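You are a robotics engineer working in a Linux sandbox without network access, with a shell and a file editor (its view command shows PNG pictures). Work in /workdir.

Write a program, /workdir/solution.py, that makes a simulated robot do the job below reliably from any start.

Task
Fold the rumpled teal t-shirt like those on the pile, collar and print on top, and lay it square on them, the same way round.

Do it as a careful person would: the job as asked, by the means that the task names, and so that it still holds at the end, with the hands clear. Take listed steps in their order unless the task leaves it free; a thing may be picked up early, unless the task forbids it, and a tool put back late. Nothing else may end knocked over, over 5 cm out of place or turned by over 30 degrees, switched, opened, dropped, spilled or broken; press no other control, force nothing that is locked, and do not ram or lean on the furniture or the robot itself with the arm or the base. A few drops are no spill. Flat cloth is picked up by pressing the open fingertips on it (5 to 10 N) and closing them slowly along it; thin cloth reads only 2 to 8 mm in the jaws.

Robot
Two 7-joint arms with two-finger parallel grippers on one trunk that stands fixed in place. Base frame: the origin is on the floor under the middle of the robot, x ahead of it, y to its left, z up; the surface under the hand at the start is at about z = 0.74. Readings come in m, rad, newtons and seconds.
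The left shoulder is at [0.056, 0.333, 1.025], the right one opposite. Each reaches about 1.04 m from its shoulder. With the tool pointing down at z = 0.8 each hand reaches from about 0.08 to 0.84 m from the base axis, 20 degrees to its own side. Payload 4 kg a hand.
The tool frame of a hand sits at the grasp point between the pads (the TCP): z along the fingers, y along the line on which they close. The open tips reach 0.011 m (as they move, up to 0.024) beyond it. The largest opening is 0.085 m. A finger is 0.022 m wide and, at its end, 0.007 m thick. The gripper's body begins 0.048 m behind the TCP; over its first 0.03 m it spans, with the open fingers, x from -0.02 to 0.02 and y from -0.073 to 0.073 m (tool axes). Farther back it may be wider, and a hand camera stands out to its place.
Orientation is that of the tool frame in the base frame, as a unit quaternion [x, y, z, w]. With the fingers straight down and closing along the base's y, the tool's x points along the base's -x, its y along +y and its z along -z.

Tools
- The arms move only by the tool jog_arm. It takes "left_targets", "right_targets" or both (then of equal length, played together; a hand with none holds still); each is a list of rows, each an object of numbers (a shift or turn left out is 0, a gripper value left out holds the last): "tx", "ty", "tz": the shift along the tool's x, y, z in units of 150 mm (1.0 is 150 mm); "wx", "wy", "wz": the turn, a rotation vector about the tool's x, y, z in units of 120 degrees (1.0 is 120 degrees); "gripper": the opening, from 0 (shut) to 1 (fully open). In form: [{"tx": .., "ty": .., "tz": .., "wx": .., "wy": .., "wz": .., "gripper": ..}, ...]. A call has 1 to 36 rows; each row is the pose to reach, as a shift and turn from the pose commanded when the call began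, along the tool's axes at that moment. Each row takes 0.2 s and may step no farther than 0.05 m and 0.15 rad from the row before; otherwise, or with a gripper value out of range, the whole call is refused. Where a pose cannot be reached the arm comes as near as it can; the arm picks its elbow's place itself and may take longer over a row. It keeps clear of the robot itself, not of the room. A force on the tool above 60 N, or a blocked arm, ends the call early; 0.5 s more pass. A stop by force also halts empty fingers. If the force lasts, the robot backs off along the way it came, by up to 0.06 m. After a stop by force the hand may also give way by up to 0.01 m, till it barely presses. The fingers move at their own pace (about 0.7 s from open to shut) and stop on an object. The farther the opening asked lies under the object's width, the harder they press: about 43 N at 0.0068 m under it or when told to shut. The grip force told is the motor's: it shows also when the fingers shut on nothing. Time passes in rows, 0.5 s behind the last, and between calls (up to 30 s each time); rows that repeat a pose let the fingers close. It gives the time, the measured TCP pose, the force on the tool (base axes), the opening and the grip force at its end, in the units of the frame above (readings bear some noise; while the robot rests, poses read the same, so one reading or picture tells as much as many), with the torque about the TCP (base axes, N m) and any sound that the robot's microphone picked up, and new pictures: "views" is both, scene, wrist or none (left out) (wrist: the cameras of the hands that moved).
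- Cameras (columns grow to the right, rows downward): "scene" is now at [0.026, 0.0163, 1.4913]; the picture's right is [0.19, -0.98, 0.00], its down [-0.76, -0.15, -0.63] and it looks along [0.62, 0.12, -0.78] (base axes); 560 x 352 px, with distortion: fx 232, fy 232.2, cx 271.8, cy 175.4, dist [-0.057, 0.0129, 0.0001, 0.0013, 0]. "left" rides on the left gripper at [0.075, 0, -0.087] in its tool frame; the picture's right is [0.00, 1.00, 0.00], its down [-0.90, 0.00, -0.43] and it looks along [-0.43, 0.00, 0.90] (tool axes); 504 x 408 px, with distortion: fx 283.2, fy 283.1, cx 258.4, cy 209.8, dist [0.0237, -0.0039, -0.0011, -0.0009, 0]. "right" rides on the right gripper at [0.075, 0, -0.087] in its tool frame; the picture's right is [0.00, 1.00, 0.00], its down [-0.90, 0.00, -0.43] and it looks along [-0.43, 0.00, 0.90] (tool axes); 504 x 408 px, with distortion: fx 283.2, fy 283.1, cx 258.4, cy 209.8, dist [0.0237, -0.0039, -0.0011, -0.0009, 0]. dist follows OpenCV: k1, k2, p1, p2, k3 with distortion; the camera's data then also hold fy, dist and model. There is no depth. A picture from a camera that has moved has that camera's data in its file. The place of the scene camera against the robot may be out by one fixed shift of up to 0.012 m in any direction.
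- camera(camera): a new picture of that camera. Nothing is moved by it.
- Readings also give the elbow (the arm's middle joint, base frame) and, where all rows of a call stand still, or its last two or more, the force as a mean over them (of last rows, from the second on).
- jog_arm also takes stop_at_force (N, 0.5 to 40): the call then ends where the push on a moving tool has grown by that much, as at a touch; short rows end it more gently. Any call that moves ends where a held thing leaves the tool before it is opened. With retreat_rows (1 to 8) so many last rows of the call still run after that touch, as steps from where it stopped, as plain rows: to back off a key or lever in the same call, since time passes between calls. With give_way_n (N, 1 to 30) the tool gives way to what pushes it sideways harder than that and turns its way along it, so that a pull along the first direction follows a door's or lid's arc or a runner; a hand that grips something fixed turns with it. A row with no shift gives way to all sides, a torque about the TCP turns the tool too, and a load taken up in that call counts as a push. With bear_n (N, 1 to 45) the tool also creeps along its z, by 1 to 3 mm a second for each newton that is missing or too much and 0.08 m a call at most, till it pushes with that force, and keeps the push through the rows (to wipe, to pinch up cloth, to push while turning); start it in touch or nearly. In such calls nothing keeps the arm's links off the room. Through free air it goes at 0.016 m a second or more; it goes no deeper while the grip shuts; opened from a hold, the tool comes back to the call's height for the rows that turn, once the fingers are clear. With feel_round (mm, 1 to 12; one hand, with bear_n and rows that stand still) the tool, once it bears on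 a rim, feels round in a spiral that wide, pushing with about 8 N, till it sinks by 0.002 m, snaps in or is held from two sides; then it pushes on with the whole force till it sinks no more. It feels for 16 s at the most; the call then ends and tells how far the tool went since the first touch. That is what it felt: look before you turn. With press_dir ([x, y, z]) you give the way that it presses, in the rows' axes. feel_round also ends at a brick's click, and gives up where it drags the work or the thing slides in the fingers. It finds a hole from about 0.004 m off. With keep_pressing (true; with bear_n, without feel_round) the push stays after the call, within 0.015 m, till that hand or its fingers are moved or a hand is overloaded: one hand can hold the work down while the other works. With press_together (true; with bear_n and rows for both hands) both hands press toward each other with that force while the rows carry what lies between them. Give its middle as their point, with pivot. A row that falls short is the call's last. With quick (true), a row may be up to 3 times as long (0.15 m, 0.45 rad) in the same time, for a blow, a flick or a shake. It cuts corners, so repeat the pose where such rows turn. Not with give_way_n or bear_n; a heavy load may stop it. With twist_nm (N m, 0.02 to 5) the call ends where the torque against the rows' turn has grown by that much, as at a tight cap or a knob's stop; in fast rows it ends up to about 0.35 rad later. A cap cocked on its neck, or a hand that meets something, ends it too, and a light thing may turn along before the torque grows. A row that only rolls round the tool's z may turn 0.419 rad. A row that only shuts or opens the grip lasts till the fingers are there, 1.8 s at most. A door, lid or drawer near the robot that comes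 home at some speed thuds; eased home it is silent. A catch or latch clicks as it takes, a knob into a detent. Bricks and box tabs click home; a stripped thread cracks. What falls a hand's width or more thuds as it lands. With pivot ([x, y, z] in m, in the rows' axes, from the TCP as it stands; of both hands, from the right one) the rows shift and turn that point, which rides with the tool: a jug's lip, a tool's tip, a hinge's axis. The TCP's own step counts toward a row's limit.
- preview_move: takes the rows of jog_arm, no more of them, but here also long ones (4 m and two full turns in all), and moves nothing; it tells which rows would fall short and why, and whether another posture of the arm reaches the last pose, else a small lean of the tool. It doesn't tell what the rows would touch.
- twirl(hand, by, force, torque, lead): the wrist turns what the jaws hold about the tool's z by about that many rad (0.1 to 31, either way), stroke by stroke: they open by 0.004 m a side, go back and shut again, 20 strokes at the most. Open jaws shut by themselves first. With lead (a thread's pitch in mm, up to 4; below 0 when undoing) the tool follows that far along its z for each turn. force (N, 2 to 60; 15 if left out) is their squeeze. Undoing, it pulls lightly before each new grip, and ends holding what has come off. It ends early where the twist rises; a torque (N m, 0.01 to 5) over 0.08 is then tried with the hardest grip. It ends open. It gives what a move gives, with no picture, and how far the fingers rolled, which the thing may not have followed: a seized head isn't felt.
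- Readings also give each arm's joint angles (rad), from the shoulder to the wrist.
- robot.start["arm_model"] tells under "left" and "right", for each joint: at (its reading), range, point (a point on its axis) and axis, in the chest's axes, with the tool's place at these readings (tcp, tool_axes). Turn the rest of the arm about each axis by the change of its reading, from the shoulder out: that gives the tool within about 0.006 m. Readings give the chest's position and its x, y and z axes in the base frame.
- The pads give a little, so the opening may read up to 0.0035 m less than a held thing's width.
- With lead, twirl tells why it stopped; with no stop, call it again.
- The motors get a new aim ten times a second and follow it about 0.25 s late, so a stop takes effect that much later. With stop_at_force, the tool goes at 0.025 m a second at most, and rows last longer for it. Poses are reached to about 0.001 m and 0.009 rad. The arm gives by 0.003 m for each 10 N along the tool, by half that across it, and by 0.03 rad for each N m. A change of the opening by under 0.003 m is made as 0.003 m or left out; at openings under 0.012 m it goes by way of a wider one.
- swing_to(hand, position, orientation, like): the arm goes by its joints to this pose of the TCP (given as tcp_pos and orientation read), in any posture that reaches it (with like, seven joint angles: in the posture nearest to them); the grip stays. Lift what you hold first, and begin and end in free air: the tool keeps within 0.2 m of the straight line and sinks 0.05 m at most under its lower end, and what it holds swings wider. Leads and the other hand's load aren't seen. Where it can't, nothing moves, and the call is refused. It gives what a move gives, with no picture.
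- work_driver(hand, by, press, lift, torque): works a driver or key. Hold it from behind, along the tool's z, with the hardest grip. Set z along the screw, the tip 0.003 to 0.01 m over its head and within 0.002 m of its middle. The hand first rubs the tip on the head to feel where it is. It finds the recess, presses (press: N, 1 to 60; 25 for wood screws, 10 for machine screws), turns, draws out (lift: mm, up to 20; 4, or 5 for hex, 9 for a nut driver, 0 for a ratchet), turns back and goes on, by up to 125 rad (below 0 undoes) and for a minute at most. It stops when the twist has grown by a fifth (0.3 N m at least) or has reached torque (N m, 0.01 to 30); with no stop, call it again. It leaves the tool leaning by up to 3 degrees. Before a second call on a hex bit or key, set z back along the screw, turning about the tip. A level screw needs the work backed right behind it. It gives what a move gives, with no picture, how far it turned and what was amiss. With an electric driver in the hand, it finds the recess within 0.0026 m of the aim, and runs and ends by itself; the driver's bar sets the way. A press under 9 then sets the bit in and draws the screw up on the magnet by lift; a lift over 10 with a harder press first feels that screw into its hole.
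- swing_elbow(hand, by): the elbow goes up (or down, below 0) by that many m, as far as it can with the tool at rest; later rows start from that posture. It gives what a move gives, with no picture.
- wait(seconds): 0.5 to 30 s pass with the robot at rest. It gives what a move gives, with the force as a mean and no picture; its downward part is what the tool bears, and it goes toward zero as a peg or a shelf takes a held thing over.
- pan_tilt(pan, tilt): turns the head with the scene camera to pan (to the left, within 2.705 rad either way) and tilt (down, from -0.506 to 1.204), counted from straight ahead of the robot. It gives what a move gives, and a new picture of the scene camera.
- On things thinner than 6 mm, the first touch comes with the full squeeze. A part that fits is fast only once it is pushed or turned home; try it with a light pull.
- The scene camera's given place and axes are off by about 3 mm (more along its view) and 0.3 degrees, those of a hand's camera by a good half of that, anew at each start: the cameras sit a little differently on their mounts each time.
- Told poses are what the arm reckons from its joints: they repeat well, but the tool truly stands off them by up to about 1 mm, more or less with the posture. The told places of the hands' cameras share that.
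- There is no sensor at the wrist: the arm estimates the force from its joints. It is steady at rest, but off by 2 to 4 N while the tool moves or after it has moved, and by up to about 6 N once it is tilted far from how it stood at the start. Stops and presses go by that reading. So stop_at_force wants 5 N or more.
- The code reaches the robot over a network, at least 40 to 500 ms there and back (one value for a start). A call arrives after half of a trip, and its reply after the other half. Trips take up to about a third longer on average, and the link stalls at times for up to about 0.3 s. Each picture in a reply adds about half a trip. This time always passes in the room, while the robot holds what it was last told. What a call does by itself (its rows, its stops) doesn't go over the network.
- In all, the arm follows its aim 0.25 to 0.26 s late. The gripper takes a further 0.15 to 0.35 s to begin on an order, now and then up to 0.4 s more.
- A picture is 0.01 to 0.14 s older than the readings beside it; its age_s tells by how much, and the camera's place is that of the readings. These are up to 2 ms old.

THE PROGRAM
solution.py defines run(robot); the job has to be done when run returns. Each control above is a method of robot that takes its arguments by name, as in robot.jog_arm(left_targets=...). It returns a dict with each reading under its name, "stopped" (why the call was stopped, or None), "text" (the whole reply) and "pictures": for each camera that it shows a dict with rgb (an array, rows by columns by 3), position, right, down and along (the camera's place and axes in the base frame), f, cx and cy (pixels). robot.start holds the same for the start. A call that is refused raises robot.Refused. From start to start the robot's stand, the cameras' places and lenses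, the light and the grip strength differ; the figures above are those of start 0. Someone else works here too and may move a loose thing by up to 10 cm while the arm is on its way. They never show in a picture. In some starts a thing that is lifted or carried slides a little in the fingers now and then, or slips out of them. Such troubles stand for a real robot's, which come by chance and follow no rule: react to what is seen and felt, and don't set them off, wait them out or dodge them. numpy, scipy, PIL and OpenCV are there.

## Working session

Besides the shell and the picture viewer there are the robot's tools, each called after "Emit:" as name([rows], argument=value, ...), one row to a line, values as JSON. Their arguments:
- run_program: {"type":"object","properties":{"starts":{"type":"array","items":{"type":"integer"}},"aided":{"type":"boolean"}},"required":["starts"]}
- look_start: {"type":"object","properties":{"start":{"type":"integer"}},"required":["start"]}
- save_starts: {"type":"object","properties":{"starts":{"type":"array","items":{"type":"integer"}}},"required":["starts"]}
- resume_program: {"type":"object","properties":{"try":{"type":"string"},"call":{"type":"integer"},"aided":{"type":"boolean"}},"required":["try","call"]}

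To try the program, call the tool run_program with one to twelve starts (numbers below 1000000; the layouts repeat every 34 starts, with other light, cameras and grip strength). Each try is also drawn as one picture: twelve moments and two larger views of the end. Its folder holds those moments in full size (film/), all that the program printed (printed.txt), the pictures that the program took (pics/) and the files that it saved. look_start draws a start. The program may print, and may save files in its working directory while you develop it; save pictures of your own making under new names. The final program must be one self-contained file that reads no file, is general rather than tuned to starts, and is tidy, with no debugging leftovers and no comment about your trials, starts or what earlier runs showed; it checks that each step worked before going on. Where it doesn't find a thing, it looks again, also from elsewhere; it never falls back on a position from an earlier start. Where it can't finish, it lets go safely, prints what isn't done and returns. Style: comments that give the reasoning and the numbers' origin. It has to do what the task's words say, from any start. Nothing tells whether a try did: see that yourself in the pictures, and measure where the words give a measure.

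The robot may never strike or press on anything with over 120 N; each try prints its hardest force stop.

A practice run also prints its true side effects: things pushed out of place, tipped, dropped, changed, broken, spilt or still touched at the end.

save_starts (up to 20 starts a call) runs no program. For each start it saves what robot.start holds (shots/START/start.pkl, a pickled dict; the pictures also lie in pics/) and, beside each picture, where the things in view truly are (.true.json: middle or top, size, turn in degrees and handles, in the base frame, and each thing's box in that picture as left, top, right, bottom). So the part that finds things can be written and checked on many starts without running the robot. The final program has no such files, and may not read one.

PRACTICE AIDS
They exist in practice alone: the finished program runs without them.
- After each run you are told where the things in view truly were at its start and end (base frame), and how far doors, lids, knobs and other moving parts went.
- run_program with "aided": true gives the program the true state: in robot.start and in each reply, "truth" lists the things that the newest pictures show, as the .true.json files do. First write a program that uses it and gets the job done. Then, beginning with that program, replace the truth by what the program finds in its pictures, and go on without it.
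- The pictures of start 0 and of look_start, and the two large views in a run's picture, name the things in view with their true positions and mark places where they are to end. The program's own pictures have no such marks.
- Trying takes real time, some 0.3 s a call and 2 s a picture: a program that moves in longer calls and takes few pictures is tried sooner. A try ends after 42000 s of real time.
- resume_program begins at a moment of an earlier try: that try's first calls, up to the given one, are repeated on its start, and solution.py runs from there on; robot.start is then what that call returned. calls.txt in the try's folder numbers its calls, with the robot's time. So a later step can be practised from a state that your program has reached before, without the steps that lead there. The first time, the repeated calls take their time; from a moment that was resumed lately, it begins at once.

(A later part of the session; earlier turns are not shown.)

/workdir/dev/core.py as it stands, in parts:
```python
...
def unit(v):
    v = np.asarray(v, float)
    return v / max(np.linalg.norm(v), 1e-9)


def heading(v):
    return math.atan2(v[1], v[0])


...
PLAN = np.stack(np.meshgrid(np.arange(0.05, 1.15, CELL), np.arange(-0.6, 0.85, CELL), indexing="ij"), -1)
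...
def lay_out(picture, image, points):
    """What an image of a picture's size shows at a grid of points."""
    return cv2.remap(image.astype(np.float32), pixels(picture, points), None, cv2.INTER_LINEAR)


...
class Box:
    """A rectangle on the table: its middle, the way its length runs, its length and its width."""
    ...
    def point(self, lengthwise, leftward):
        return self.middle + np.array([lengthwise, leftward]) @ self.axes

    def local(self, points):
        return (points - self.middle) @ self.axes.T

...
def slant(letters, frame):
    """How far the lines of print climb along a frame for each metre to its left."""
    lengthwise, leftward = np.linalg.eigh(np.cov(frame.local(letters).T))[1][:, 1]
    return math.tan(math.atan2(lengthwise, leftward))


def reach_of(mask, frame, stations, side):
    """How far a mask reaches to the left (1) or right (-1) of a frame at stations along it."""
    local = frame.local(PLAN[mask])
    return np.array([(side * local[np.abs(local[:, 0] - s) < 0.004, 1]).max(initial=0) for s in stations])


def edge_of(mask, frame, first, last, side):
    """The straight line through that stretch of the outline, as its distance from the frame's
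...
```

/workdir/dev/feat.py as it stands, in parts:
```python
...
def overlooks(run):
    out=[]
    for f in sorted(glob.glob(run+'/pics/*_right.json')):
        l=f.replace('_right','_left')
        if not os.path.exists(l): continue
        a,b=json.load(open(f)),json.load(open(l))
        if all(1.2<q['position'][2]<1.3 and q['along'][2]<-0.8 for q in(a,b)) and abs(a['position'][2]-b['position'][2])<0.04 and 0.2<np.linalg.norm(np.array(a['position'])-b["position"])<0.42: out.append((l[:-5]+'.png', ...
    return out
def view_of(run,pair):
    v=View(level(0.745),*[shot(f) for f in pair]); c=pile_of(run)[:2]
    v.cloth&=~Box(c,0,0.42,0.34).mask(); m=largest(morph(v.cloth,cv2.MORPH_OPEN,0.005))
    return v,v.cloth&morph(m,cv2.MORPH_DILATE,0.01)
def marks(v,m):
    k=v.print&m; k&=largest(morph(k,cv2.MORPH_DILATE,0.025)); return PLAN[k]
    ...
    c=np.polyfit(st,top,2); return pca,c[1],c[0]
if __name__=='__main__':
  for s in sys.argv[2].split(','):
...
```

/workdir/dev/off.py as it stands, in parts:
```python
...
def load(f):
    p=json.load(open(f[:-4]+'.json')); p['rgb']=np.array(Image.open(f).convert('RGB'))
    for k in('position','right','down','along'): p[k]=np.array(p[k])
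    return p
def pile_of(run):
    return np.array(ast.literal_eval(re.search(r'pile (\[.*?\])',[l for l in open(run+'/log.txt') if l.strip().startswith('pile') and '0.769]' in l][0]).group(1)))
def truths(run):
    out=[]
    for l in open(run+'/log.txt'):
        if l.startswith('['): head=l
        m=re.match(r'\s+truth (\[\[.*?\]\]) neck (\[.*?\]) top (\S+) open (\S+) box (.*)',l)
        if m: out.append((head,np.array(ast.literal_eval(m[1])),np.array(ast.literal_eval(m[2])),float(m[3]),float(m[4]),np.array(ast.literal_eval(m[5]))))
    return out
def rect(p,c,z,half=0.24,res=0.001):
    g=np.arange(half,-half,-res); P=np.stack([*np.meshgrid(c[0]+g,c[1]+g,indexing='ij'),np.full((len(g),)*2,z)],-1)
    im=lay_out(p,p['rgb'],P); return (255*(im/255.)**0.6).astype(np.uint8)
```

View /workdir/dev/t.png

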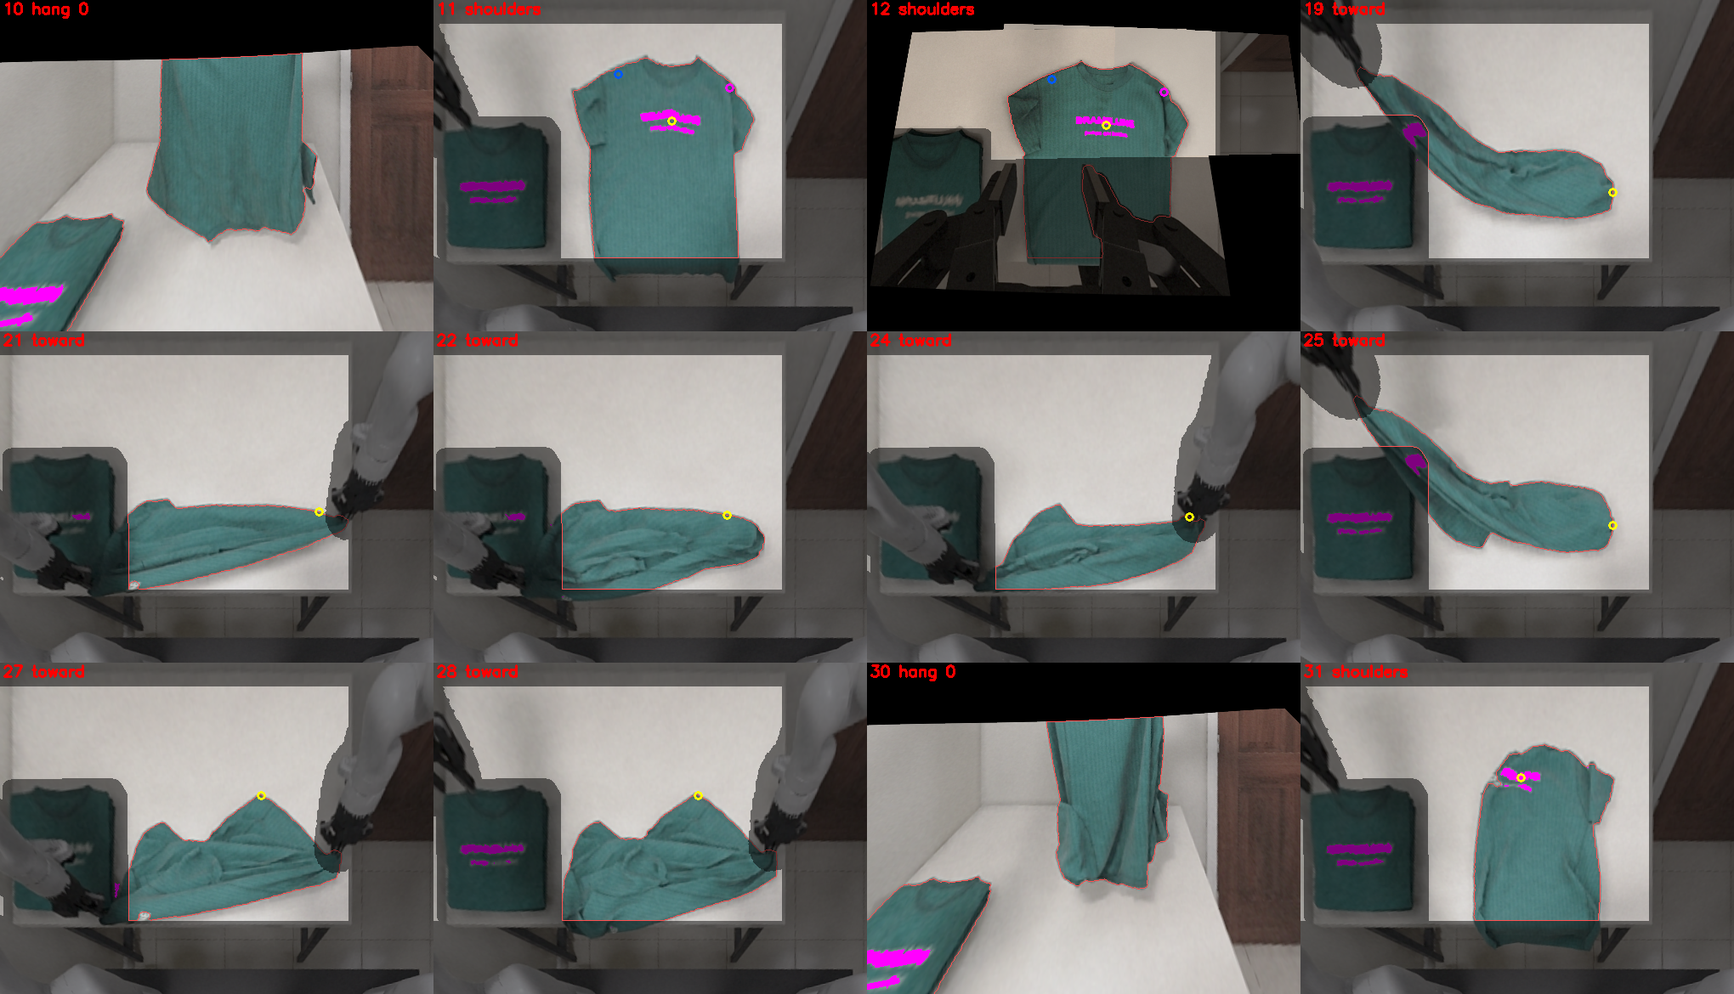

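```bash
cd /workdir/dev; cat off.py | head -40; cat > a5.py <<'E'
from feat import *
def collar_of(mask, frame):
    st=np.arange(-0.13,0.1301,0.005)
    tops=reach_of(mask,Box(frame.middle,frame.angle+math.pi/2),st,-1)
    score=tops[28:]+tops[:-28]-tops[14:-14]-0.5*np.abs(tops[28:]-tops[:-28])
    k=np.argmax(score)
    return st[14+k],(tops[28+k]+tops[k])/2,(tops[28+k]+tops[k])/2-tops[14+k]
if __name__=='__main__':
  for b,S in (('014',[14,16,26,28,29,30,31,32,33,34,35]),('013',[16,27,28,33,34,35])):
    for s in S:
        run=f'/workdir/runs/{b}_start{s}'; O=overlooks(run); txt=open(run+'/log.txt').read()
        out=[]
        for name,pair in (zip(('shaken','halved'),O[1:3]) if b=='014' else zip(('spread','halved'),O[-2:])):
            part=txt.split('== '+name)[0] if b=='014' else txt.rsplit('== '+name,1)[0]
            neck=np.array(ast.literal_eval(re.findall(r'neck (\[.*?\])',part)[-1]))[:2]
            v,m=view_of(run,pair); P=marks(v,m); mid=P.mean(0)
            if name=='halved':
                ang=math.pi/2
                for _ in range(3): below,across,stray=edge_of(m,Box(mid,ang+math.pi/2),-0.17,0.17,1); ang=across-math.pi/2
            else:
                ang=heading(mid-PLAN[m].mean(0))
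                for _ in range(3):
                    (l,one,_),(r,two,_)=(edge_of(m,Box(mid,ang),-0.33,-0.13,sd) for sd in(1,-1)); ang=(one+two)/2
            fr=Box(mid,ang)
            out.append(f"{name} det {np.round(collar_of(m,fr),3)} true {fr.local(neck)[::-1].round(3)} climb {slant(P,fr):.3f}")
        print(b,s,' | '.join(out))
E
python a5.py
```

```text
import json,glob,numpy as np,re,ast
from PIL import Image
exec(open('/workdir/dev/core.py').read())
def load(f):
    p=json.load(open(f[:-4]+'.json')); p['rgb']=np.array(Image.open(f).convert('RGB'))
    for k in('position','right','down','along'): p[k]=np.array(p[k])
    return p
def pile_of(run):
    return np.array(ast.literal_eval(re.search(r'pile (\[.*?\])',[l for l in open(run+'/log.txt') if l.strip().startswith('pile') and '0.769]' in l][0]).group(1)))
def truths(run):
    out=[]
    for l in open(run+'/log.txt'):
        if l.startswith('['): head=l
        m=re.match(r'\s+truth (\[\[.*?\]\]) neck (\[.*?\]) top (\S+) open (\S+) box (.*)',l)
        if m: out.append((head,np.array(ast.literal_eval(m[1])),np.array(ast.literal_eval(m[2])),float(m[3]),float(m[4]),np.array(ast.literal_eval(m[5]))))
    return out
def rect(p,c,z,half=0.24,res=0.001):
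    g=np.arange(half,-half,-res); P=np.stack([*np.meshgrid(c[0]+g,c[1]+g,indexing='ij'),np.full((len(g),)*2,z)],-1)
    im=lay_out(p,p['rgb'],P); return (255*(im/255.)**0.6).astype(np.uint8)
014 14 shaken det [0.01  0.185 0.02 ] true [0.009 0.164] climb -0.155 | halved det [-0.005  0.197  0.016] true [-0.006  0.18 ] climb 0.036
014 16 shaken det [0.01  0.179 0.026] true [0.009 0.159] climb 0.001 | halved det [0.015 0.198 0.012] true [0.021 0.184] climb -0.002
014 26 shaken det [-0.015  0.175  0.024] true [-0.008  0.149] climb -0.131 | halved det [-0.015  0.188  0.018] true [-0.013  0.17 ] climb 0.098
014 28 shaken det [-0.02   0.151  0.028] true [-0.046  0.122] climb -0.111 | halved det [-0.06   0.167  0.015] true [-0.052  0.151] climb 0.110
014 29 shaken det [0.005 0.178 0.022] true [0.009 0.159] climb -0.104 | halved det [-0.02   0.178  0.02 ] true [-0.015  0.159] climb 0.018
014 30 shaken det [0.    0.179 0.027] true [-0.001  0.157] climb -0.103 | halved det [-0.03   0.189  0.019] true [-0.031  0.171] climb 0.068
014 31 shaken det [0.04  0.159 0.025] true [0.043 0.132] climb -0.309 | halved det [0.    0.186 0.017] true [0.011 0.167] climb 0.137
014 32 shaken det [0.035 0.16  0.023] true [0.035 0.139] climb -0.102 | halved det [ 0.03   0.167 -0.006] true [0.056 0.171] climb 0.090
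014 33 shaken det [0.015 0.174 0.021] true [0.014 0.153] climb -0.070
014 34 shaken det [0.01  0.181 0.026] true [0.011 0.155] climb 0.010 | halved det [0.035 0.2   0.001] true [0.029 0.19 ] climb 0.024
014 35 shaken det [-0.005  0.174  0.025] true [-0.005  0.158] climb 0.022 | halved det [0.    0.192 0.017] true [-0.001  0.173] climb 0.002
013 16 spread det [-0.02   0.143  0.032] true [-0.053  0.105] climb -0.057 | halved det [-0.055  0.197 -0.003] true [-0.017  0.139] climb 0.010
013 27 spread det [-0.01   0.169  0.02 ] true [-0.002  0.15 ] climb -0.067 | halved det [-0.015  0.185  0.021] true [-0.009  0.163] climb 0.007
013 28 spread det [0.    0.159 0.021] true [-0.016  0.138] climb -0.282 | halved det [-0.06   0.167  0.006] true [-0.06   0.133] climb 0.125
013 33 spread det [0.    0.136 0.021] true [-0.013  0.08 ] climb 0.026 | halved det [0.    0.18  0.001] true [0.028 0.149] climb -0.098
013 34 spread det [-0.01   0.172  0.009] true [0.02  0.167] climb 0.101 | halved det [0.045 0.172 0.004] true [0.036 0.171] climb 0.046
013 35 spread det [-0.005  0.166  0.017] true [0.015 0.156] climb -0.069 | halved det [ 0.01   0.171 -0.004] true [0.024 0.172] climb 0.048
```

```bash
cd /workdir/dev; cat > v10.py <<'E'
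from feat import *
R,D=float(sys.argv[1]),float(sys.argv[2])
def shoulders(mask,letters,ahead):
    middle=letters.mean(0); frame=Box(middle,(1-ahead)*math.pi/2)
    climb=np.clip(slant(letters,frame),-0.3,0.3)
    frame=Box(middle,frame.angle-climb*0.7); upward=Box(middle,frame.angle+math.pi/2)
    collar=reach_of(mask,upward,np.linspace(-0.1,0.1,21),-1).max(); ends=[]
    for side in (1,-1):
        st=side*np.arange(0.09,0.22,0.005); tops=reach_of(mask,upward,st,-1); drop=collar-tops
        k=np.flatnonzero((np.hypot(st,drop)<R)&(drop<D))
        if len(k):
            e=frame.point(tops[k[-1]],st[k[-1]]); ends.append(e+unit(middle-e)*0.022)
    return ends
ims=[]
for b,s,k in [('014',s,0) for s in (14,16,26,27,28,29,30,31,32,33,34,35)]+[('014',s,1) for s in (14,16,28,29,31,32)]+[('013',s,-2) for s in (16,27,28,33,34,35)]:
    run=f'/workdir/runs/{b}_start{s}'; O=overlooks(run)
    v,m=view_of(run,O[k]); P=marks(v,m); mid=P.mean(0)
    ahead=1 if mid[0]>0.55 else -1
    fr=Box(mid,(1-ahead)*math.pi/2); res=0.002
    a=np.arange(0.24,-0.6,-res)[:190]; bb=np.arange(0.33,-0.4,-res)[:330]
    A,B=np.meshgrid(a,bb,indexing='ij'); G=np.dstack([mid+np.dstack([A,B])@fr.axes,np.full(A.shape,0.745)])
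    im=None; near=np.full(A.shape,np.inf)
    for p,h in v.shots:
        sh=lay_out(p,p['rgb'],G); d=np.linalg.norm(G-p['position'],axis=-1); be=(lay_out(p,~h,G)>0.5)&(d<near); near[be]=d[be]
        im=sh if im is None else np.where(be[...,None],sh,im)
    im=np.ascontiguousarray((255*(im/255.)**0.6).astype(np.uint8))
    for e in shoulders(m,P,ahead):
        l=fr.local(e); cv2.circle(im,(int((0.33-l[1])/res),int((0.24-l[0])/res)),4,(255,0,0),-1)
    cv2.putText(im,f'{b} {s} {k}',(3,18),0,0.6,(255,0,0),2); ims.append(im)
Image.fromarray(np.vstack([np.hstack(ims[i:i+6]) for i in range(0,len(ims),6)])).save('t.png')
E
python v10.py 0.215 0.1
```

```text
(no output)
```

View /workdir/dev/t.png

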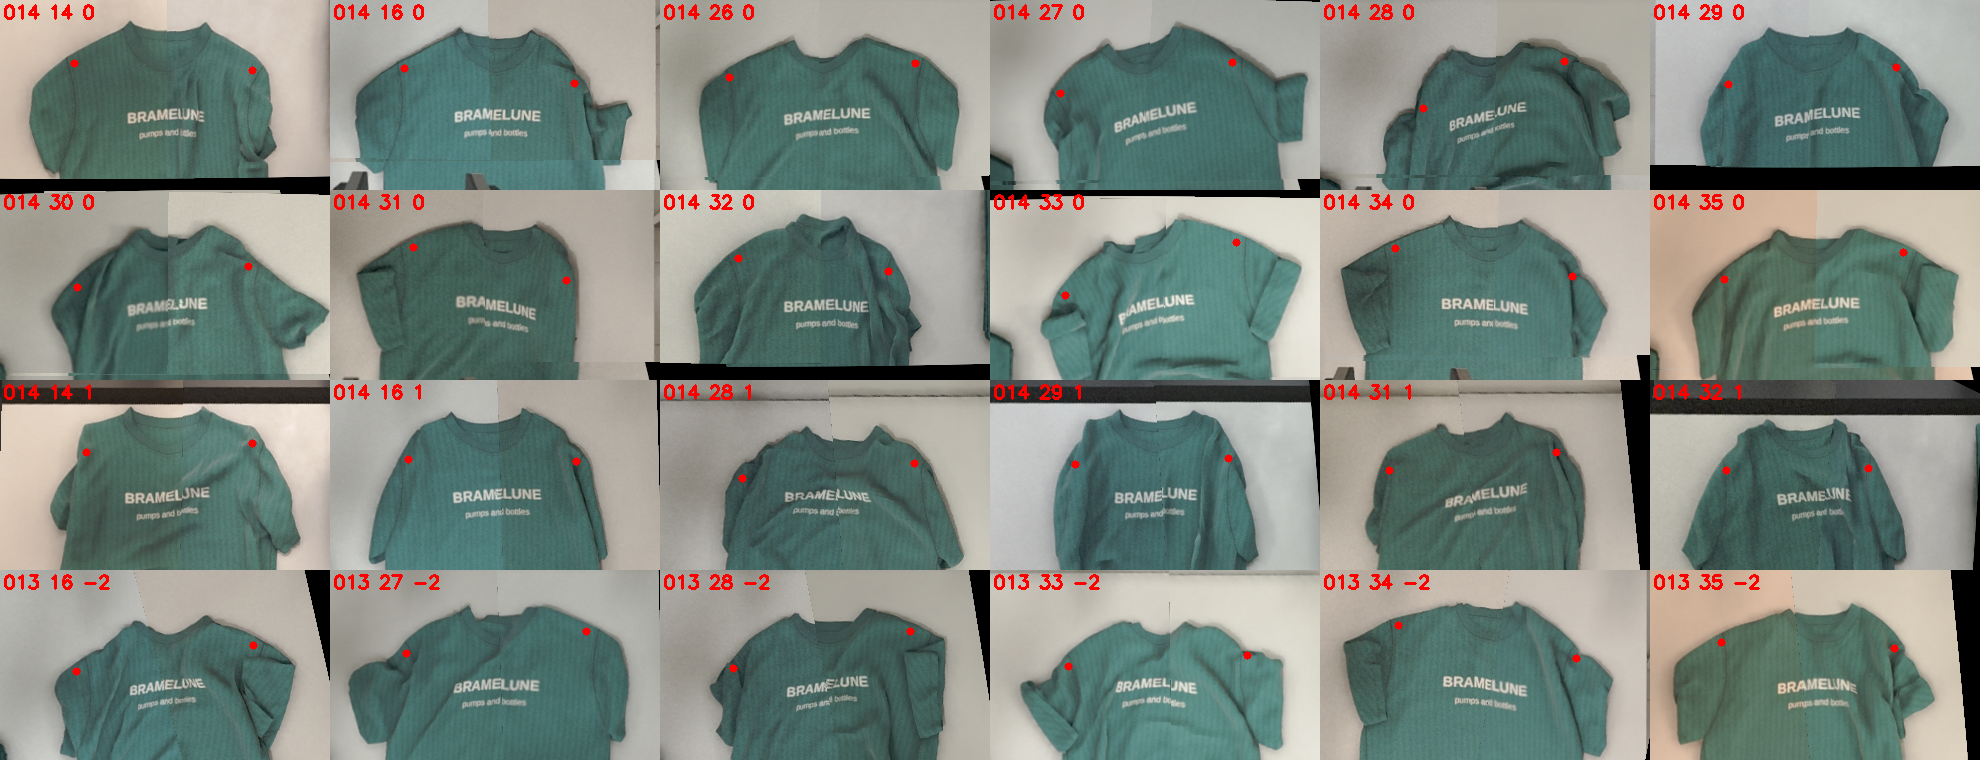

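```bash
cd /workdir/runs; ls 014_start35/film/; python - <<'E'
from PIL import Image
import glob
ims=[]
for s in (14,26,35,30):
    f=sorted(glob.glob(f'/workdir/runs/014_start{s}/film/*'))
    im=Image.open(f'/workdir/runs/014_start{s}/film.png'); print(im.size)
    ims.append(im)
ims[2].save('/workdir/dev/t.png')
E
```

```text
00_0s.png
01_45s.png
02_76s.png
03_116s.png
04_153s.png
05_174s.png
06_189s.png
07_212s.png
08_238s.png
09_248s.png
10_252s.png
11_260s.png
(1280, 1000)
(1280, 1000)
(1280, 1000)
(1280, 1000)
```

View /workdir/dev/t.png

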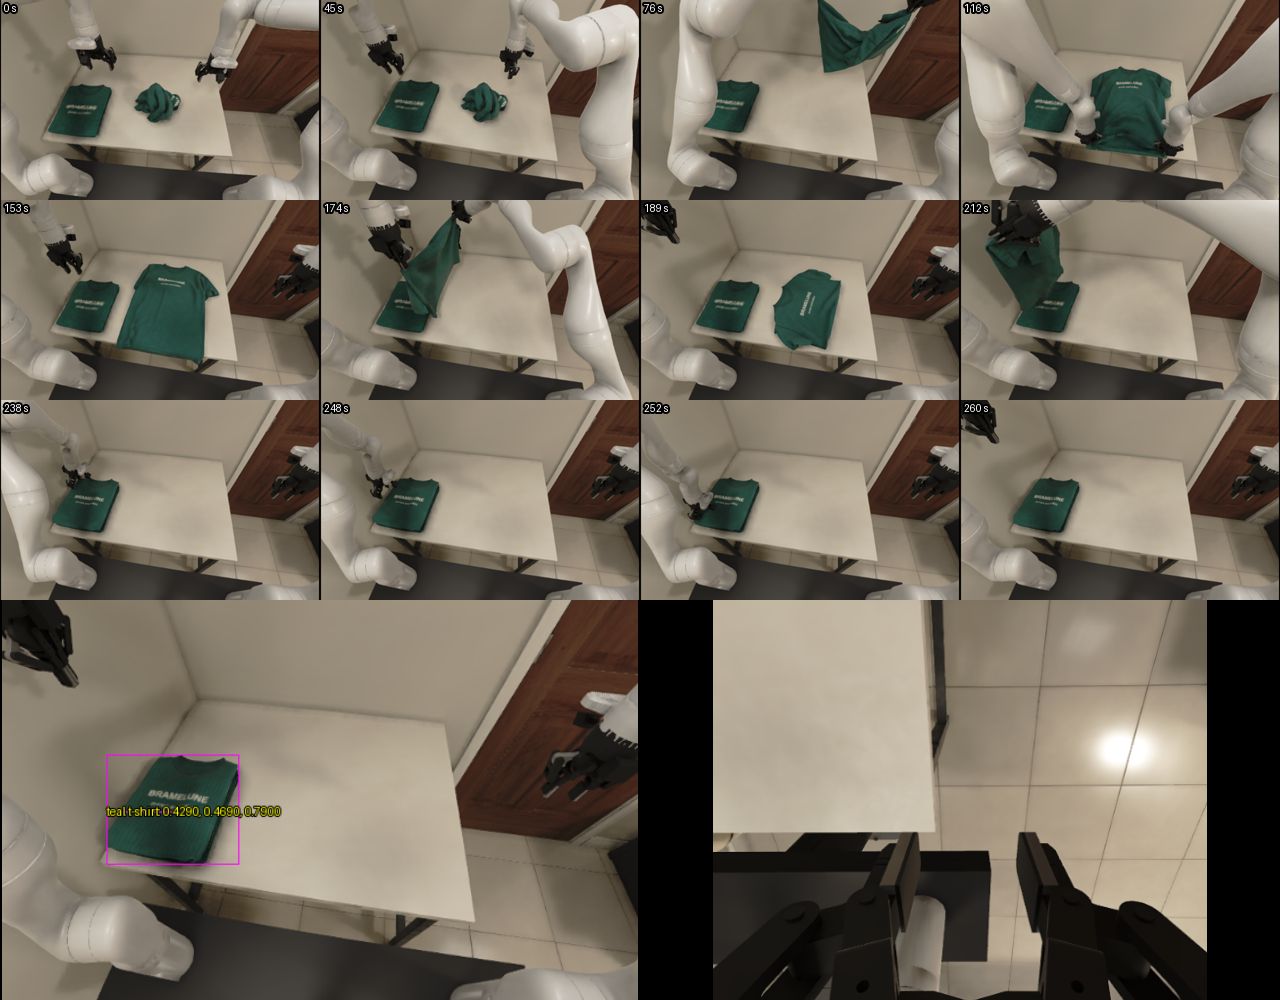

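```bash
cd /workdir/runs; python - <<'E'
import re
for s in (14,16,26,27,28,29,30,31,32,33,34,35):
    t=open(f'014_start{s}/log.txt').read().split('== spread')[1]
    t=t.split('== shaken')[0]
    L=[l for l in t.split('\n') if l.startswith('[')]
    rows=[]
    for l in L[4:9]:
        m=re.findall(r'[LR]\[(.*?)\] F\[(.*?)\] o([\d.]+)',l)
        y=[float(a[0].split(',')[1]) for a in m]
        rows.append(f"{y[0]-y[1]:.3f}:{m[0][2]}/{m[1][2]}({m[0][1].split(',')[1].strip()},{m[1][1].split(',')[1].strip()})")
    print(s,' '.join(rows))
E
cd ../dev; python - <<'E'
from off import *
ims=[]
for s,k in ((34,None),(16,-2),(32,None)):
    run=f'/workdir/runs/014_start{s}'; c=pile_of(run)
    F=[f for f in sorted(glob.glob(run+'/pics/*_left.png')) if (lambda p: p['position'][2]>1.29 and p['along'][1]<-0.3 and p['position'][1]>c[1]+0.05)(json.load(open(f[:-4]+'.json')))]
    print(s,[f[-12:-9] for f in F])
    im=rect(load(F[2]),c,0.797); px=lambda q:(int(240-q[1]*1000),int(240-q[0]*1000)); cv2.rectangle(im,px((0.186,0.143)),px((-0.186,-0.143)),(255,255,0),1); ims.append(im)
Image.fromarray(np.hstack(ims)).save('t.png')
E
```

```text
14 0.320:7.0/4.8(-1,2) 0.317:3.8/3.5(-1,-1) 0.349:3.8/3.8(-5,3) 0.324:3.8/3.5(0,0) 0.328:3.8/3.5(-1,0)
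16 0.276:5.0/6.5(0,3) 0.276:3.2/6.1(-2,1) 0.300:3.6/6.5(-4,4) 0.274:3.2/6.1(2,-2) 0.274:3.2/6.1(2,0)
26 0.327:6.7/6.7(0,-2) 0.329:3.5/3.5(1,1) 0.368:3.5/3.5(-4,6) 0.343:3.5/3.5(0,-1) 0.343:3.5/3.5(0,-1)
27 0.336:2.8/6.8(-1,0) 0.347:2.8/6.4(-1,2) 0.386:2.8/5.2(0,0) 0.356:2.8/0.0(1,1) 0.300:2.8/45.2(0,1)
28 0.281:5.5/5.1(-2,2) 0.295:5.1/5.1(-2,1) 0.335:5.9/5.5(-4,7) 0.309:5.5/5.1(-1,4) 0.308:5.5/5.1(-1,3)
29 0.269:3.6/5.6(-3,2) 0.267:3.6/5.6(-1,-4) 0.285:3.6/6.0(-4,2) 0.261:3.6/5.6(0,-1) 0.266:3.6/5.6(0,-3)
30 0.344:3.6/6.0(-2,1) 0.342:3.6/5.6(1,1) 0.428:3.6/4.4(-6,4) 0.400:3.6/4.4(-1,1) 0.400:3.6/4.4(-1,2)
31 0.304:3.2/2.4(0,2) 0.312:3.2/2.4(0,0) 0.355:3.2/2.4(-5,5) 0.329:3.2/2.4(-2,1) 0.329:3.2/2.4(-2,1)
32 0.230:6.0/5.2(-2,2) 0.227:3.2/5.2(-3,2) 0.253:3.2/4.0(-7,6) 0.231:3.2/3.6(-3,0) 0.239:3.2/4.0(-4,3)
33 0.355:3.2/3.6(-1,0) 0.367:3.2/3.6(-1,1) 0.415:3.2/3.2(-6,4) 0.391:3.2/3.2(0,1) 0.389:3.2/3.2(0,1)
34 0.327:6.3/3.3(-1,-3) 0.329:3.3/3.3(-1,2) 0.355:3.6/3.3(-6,4) 0.330:3.3/3.3(0,0) 0.330:3.3/3.3(0,0)
35 0.325:4.8/2.9(-2,1) 0.328:4.4/2.9(-2,1) 0.373:3.5/2.9(-7,5) 0.347:3.5/2.9(-2,2) 0.347:3.5/2.9(-2,2)
34 ['012', '058', '070']
16 ['012', '058', '070', '080']
32 ['012', '058', '070']
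```

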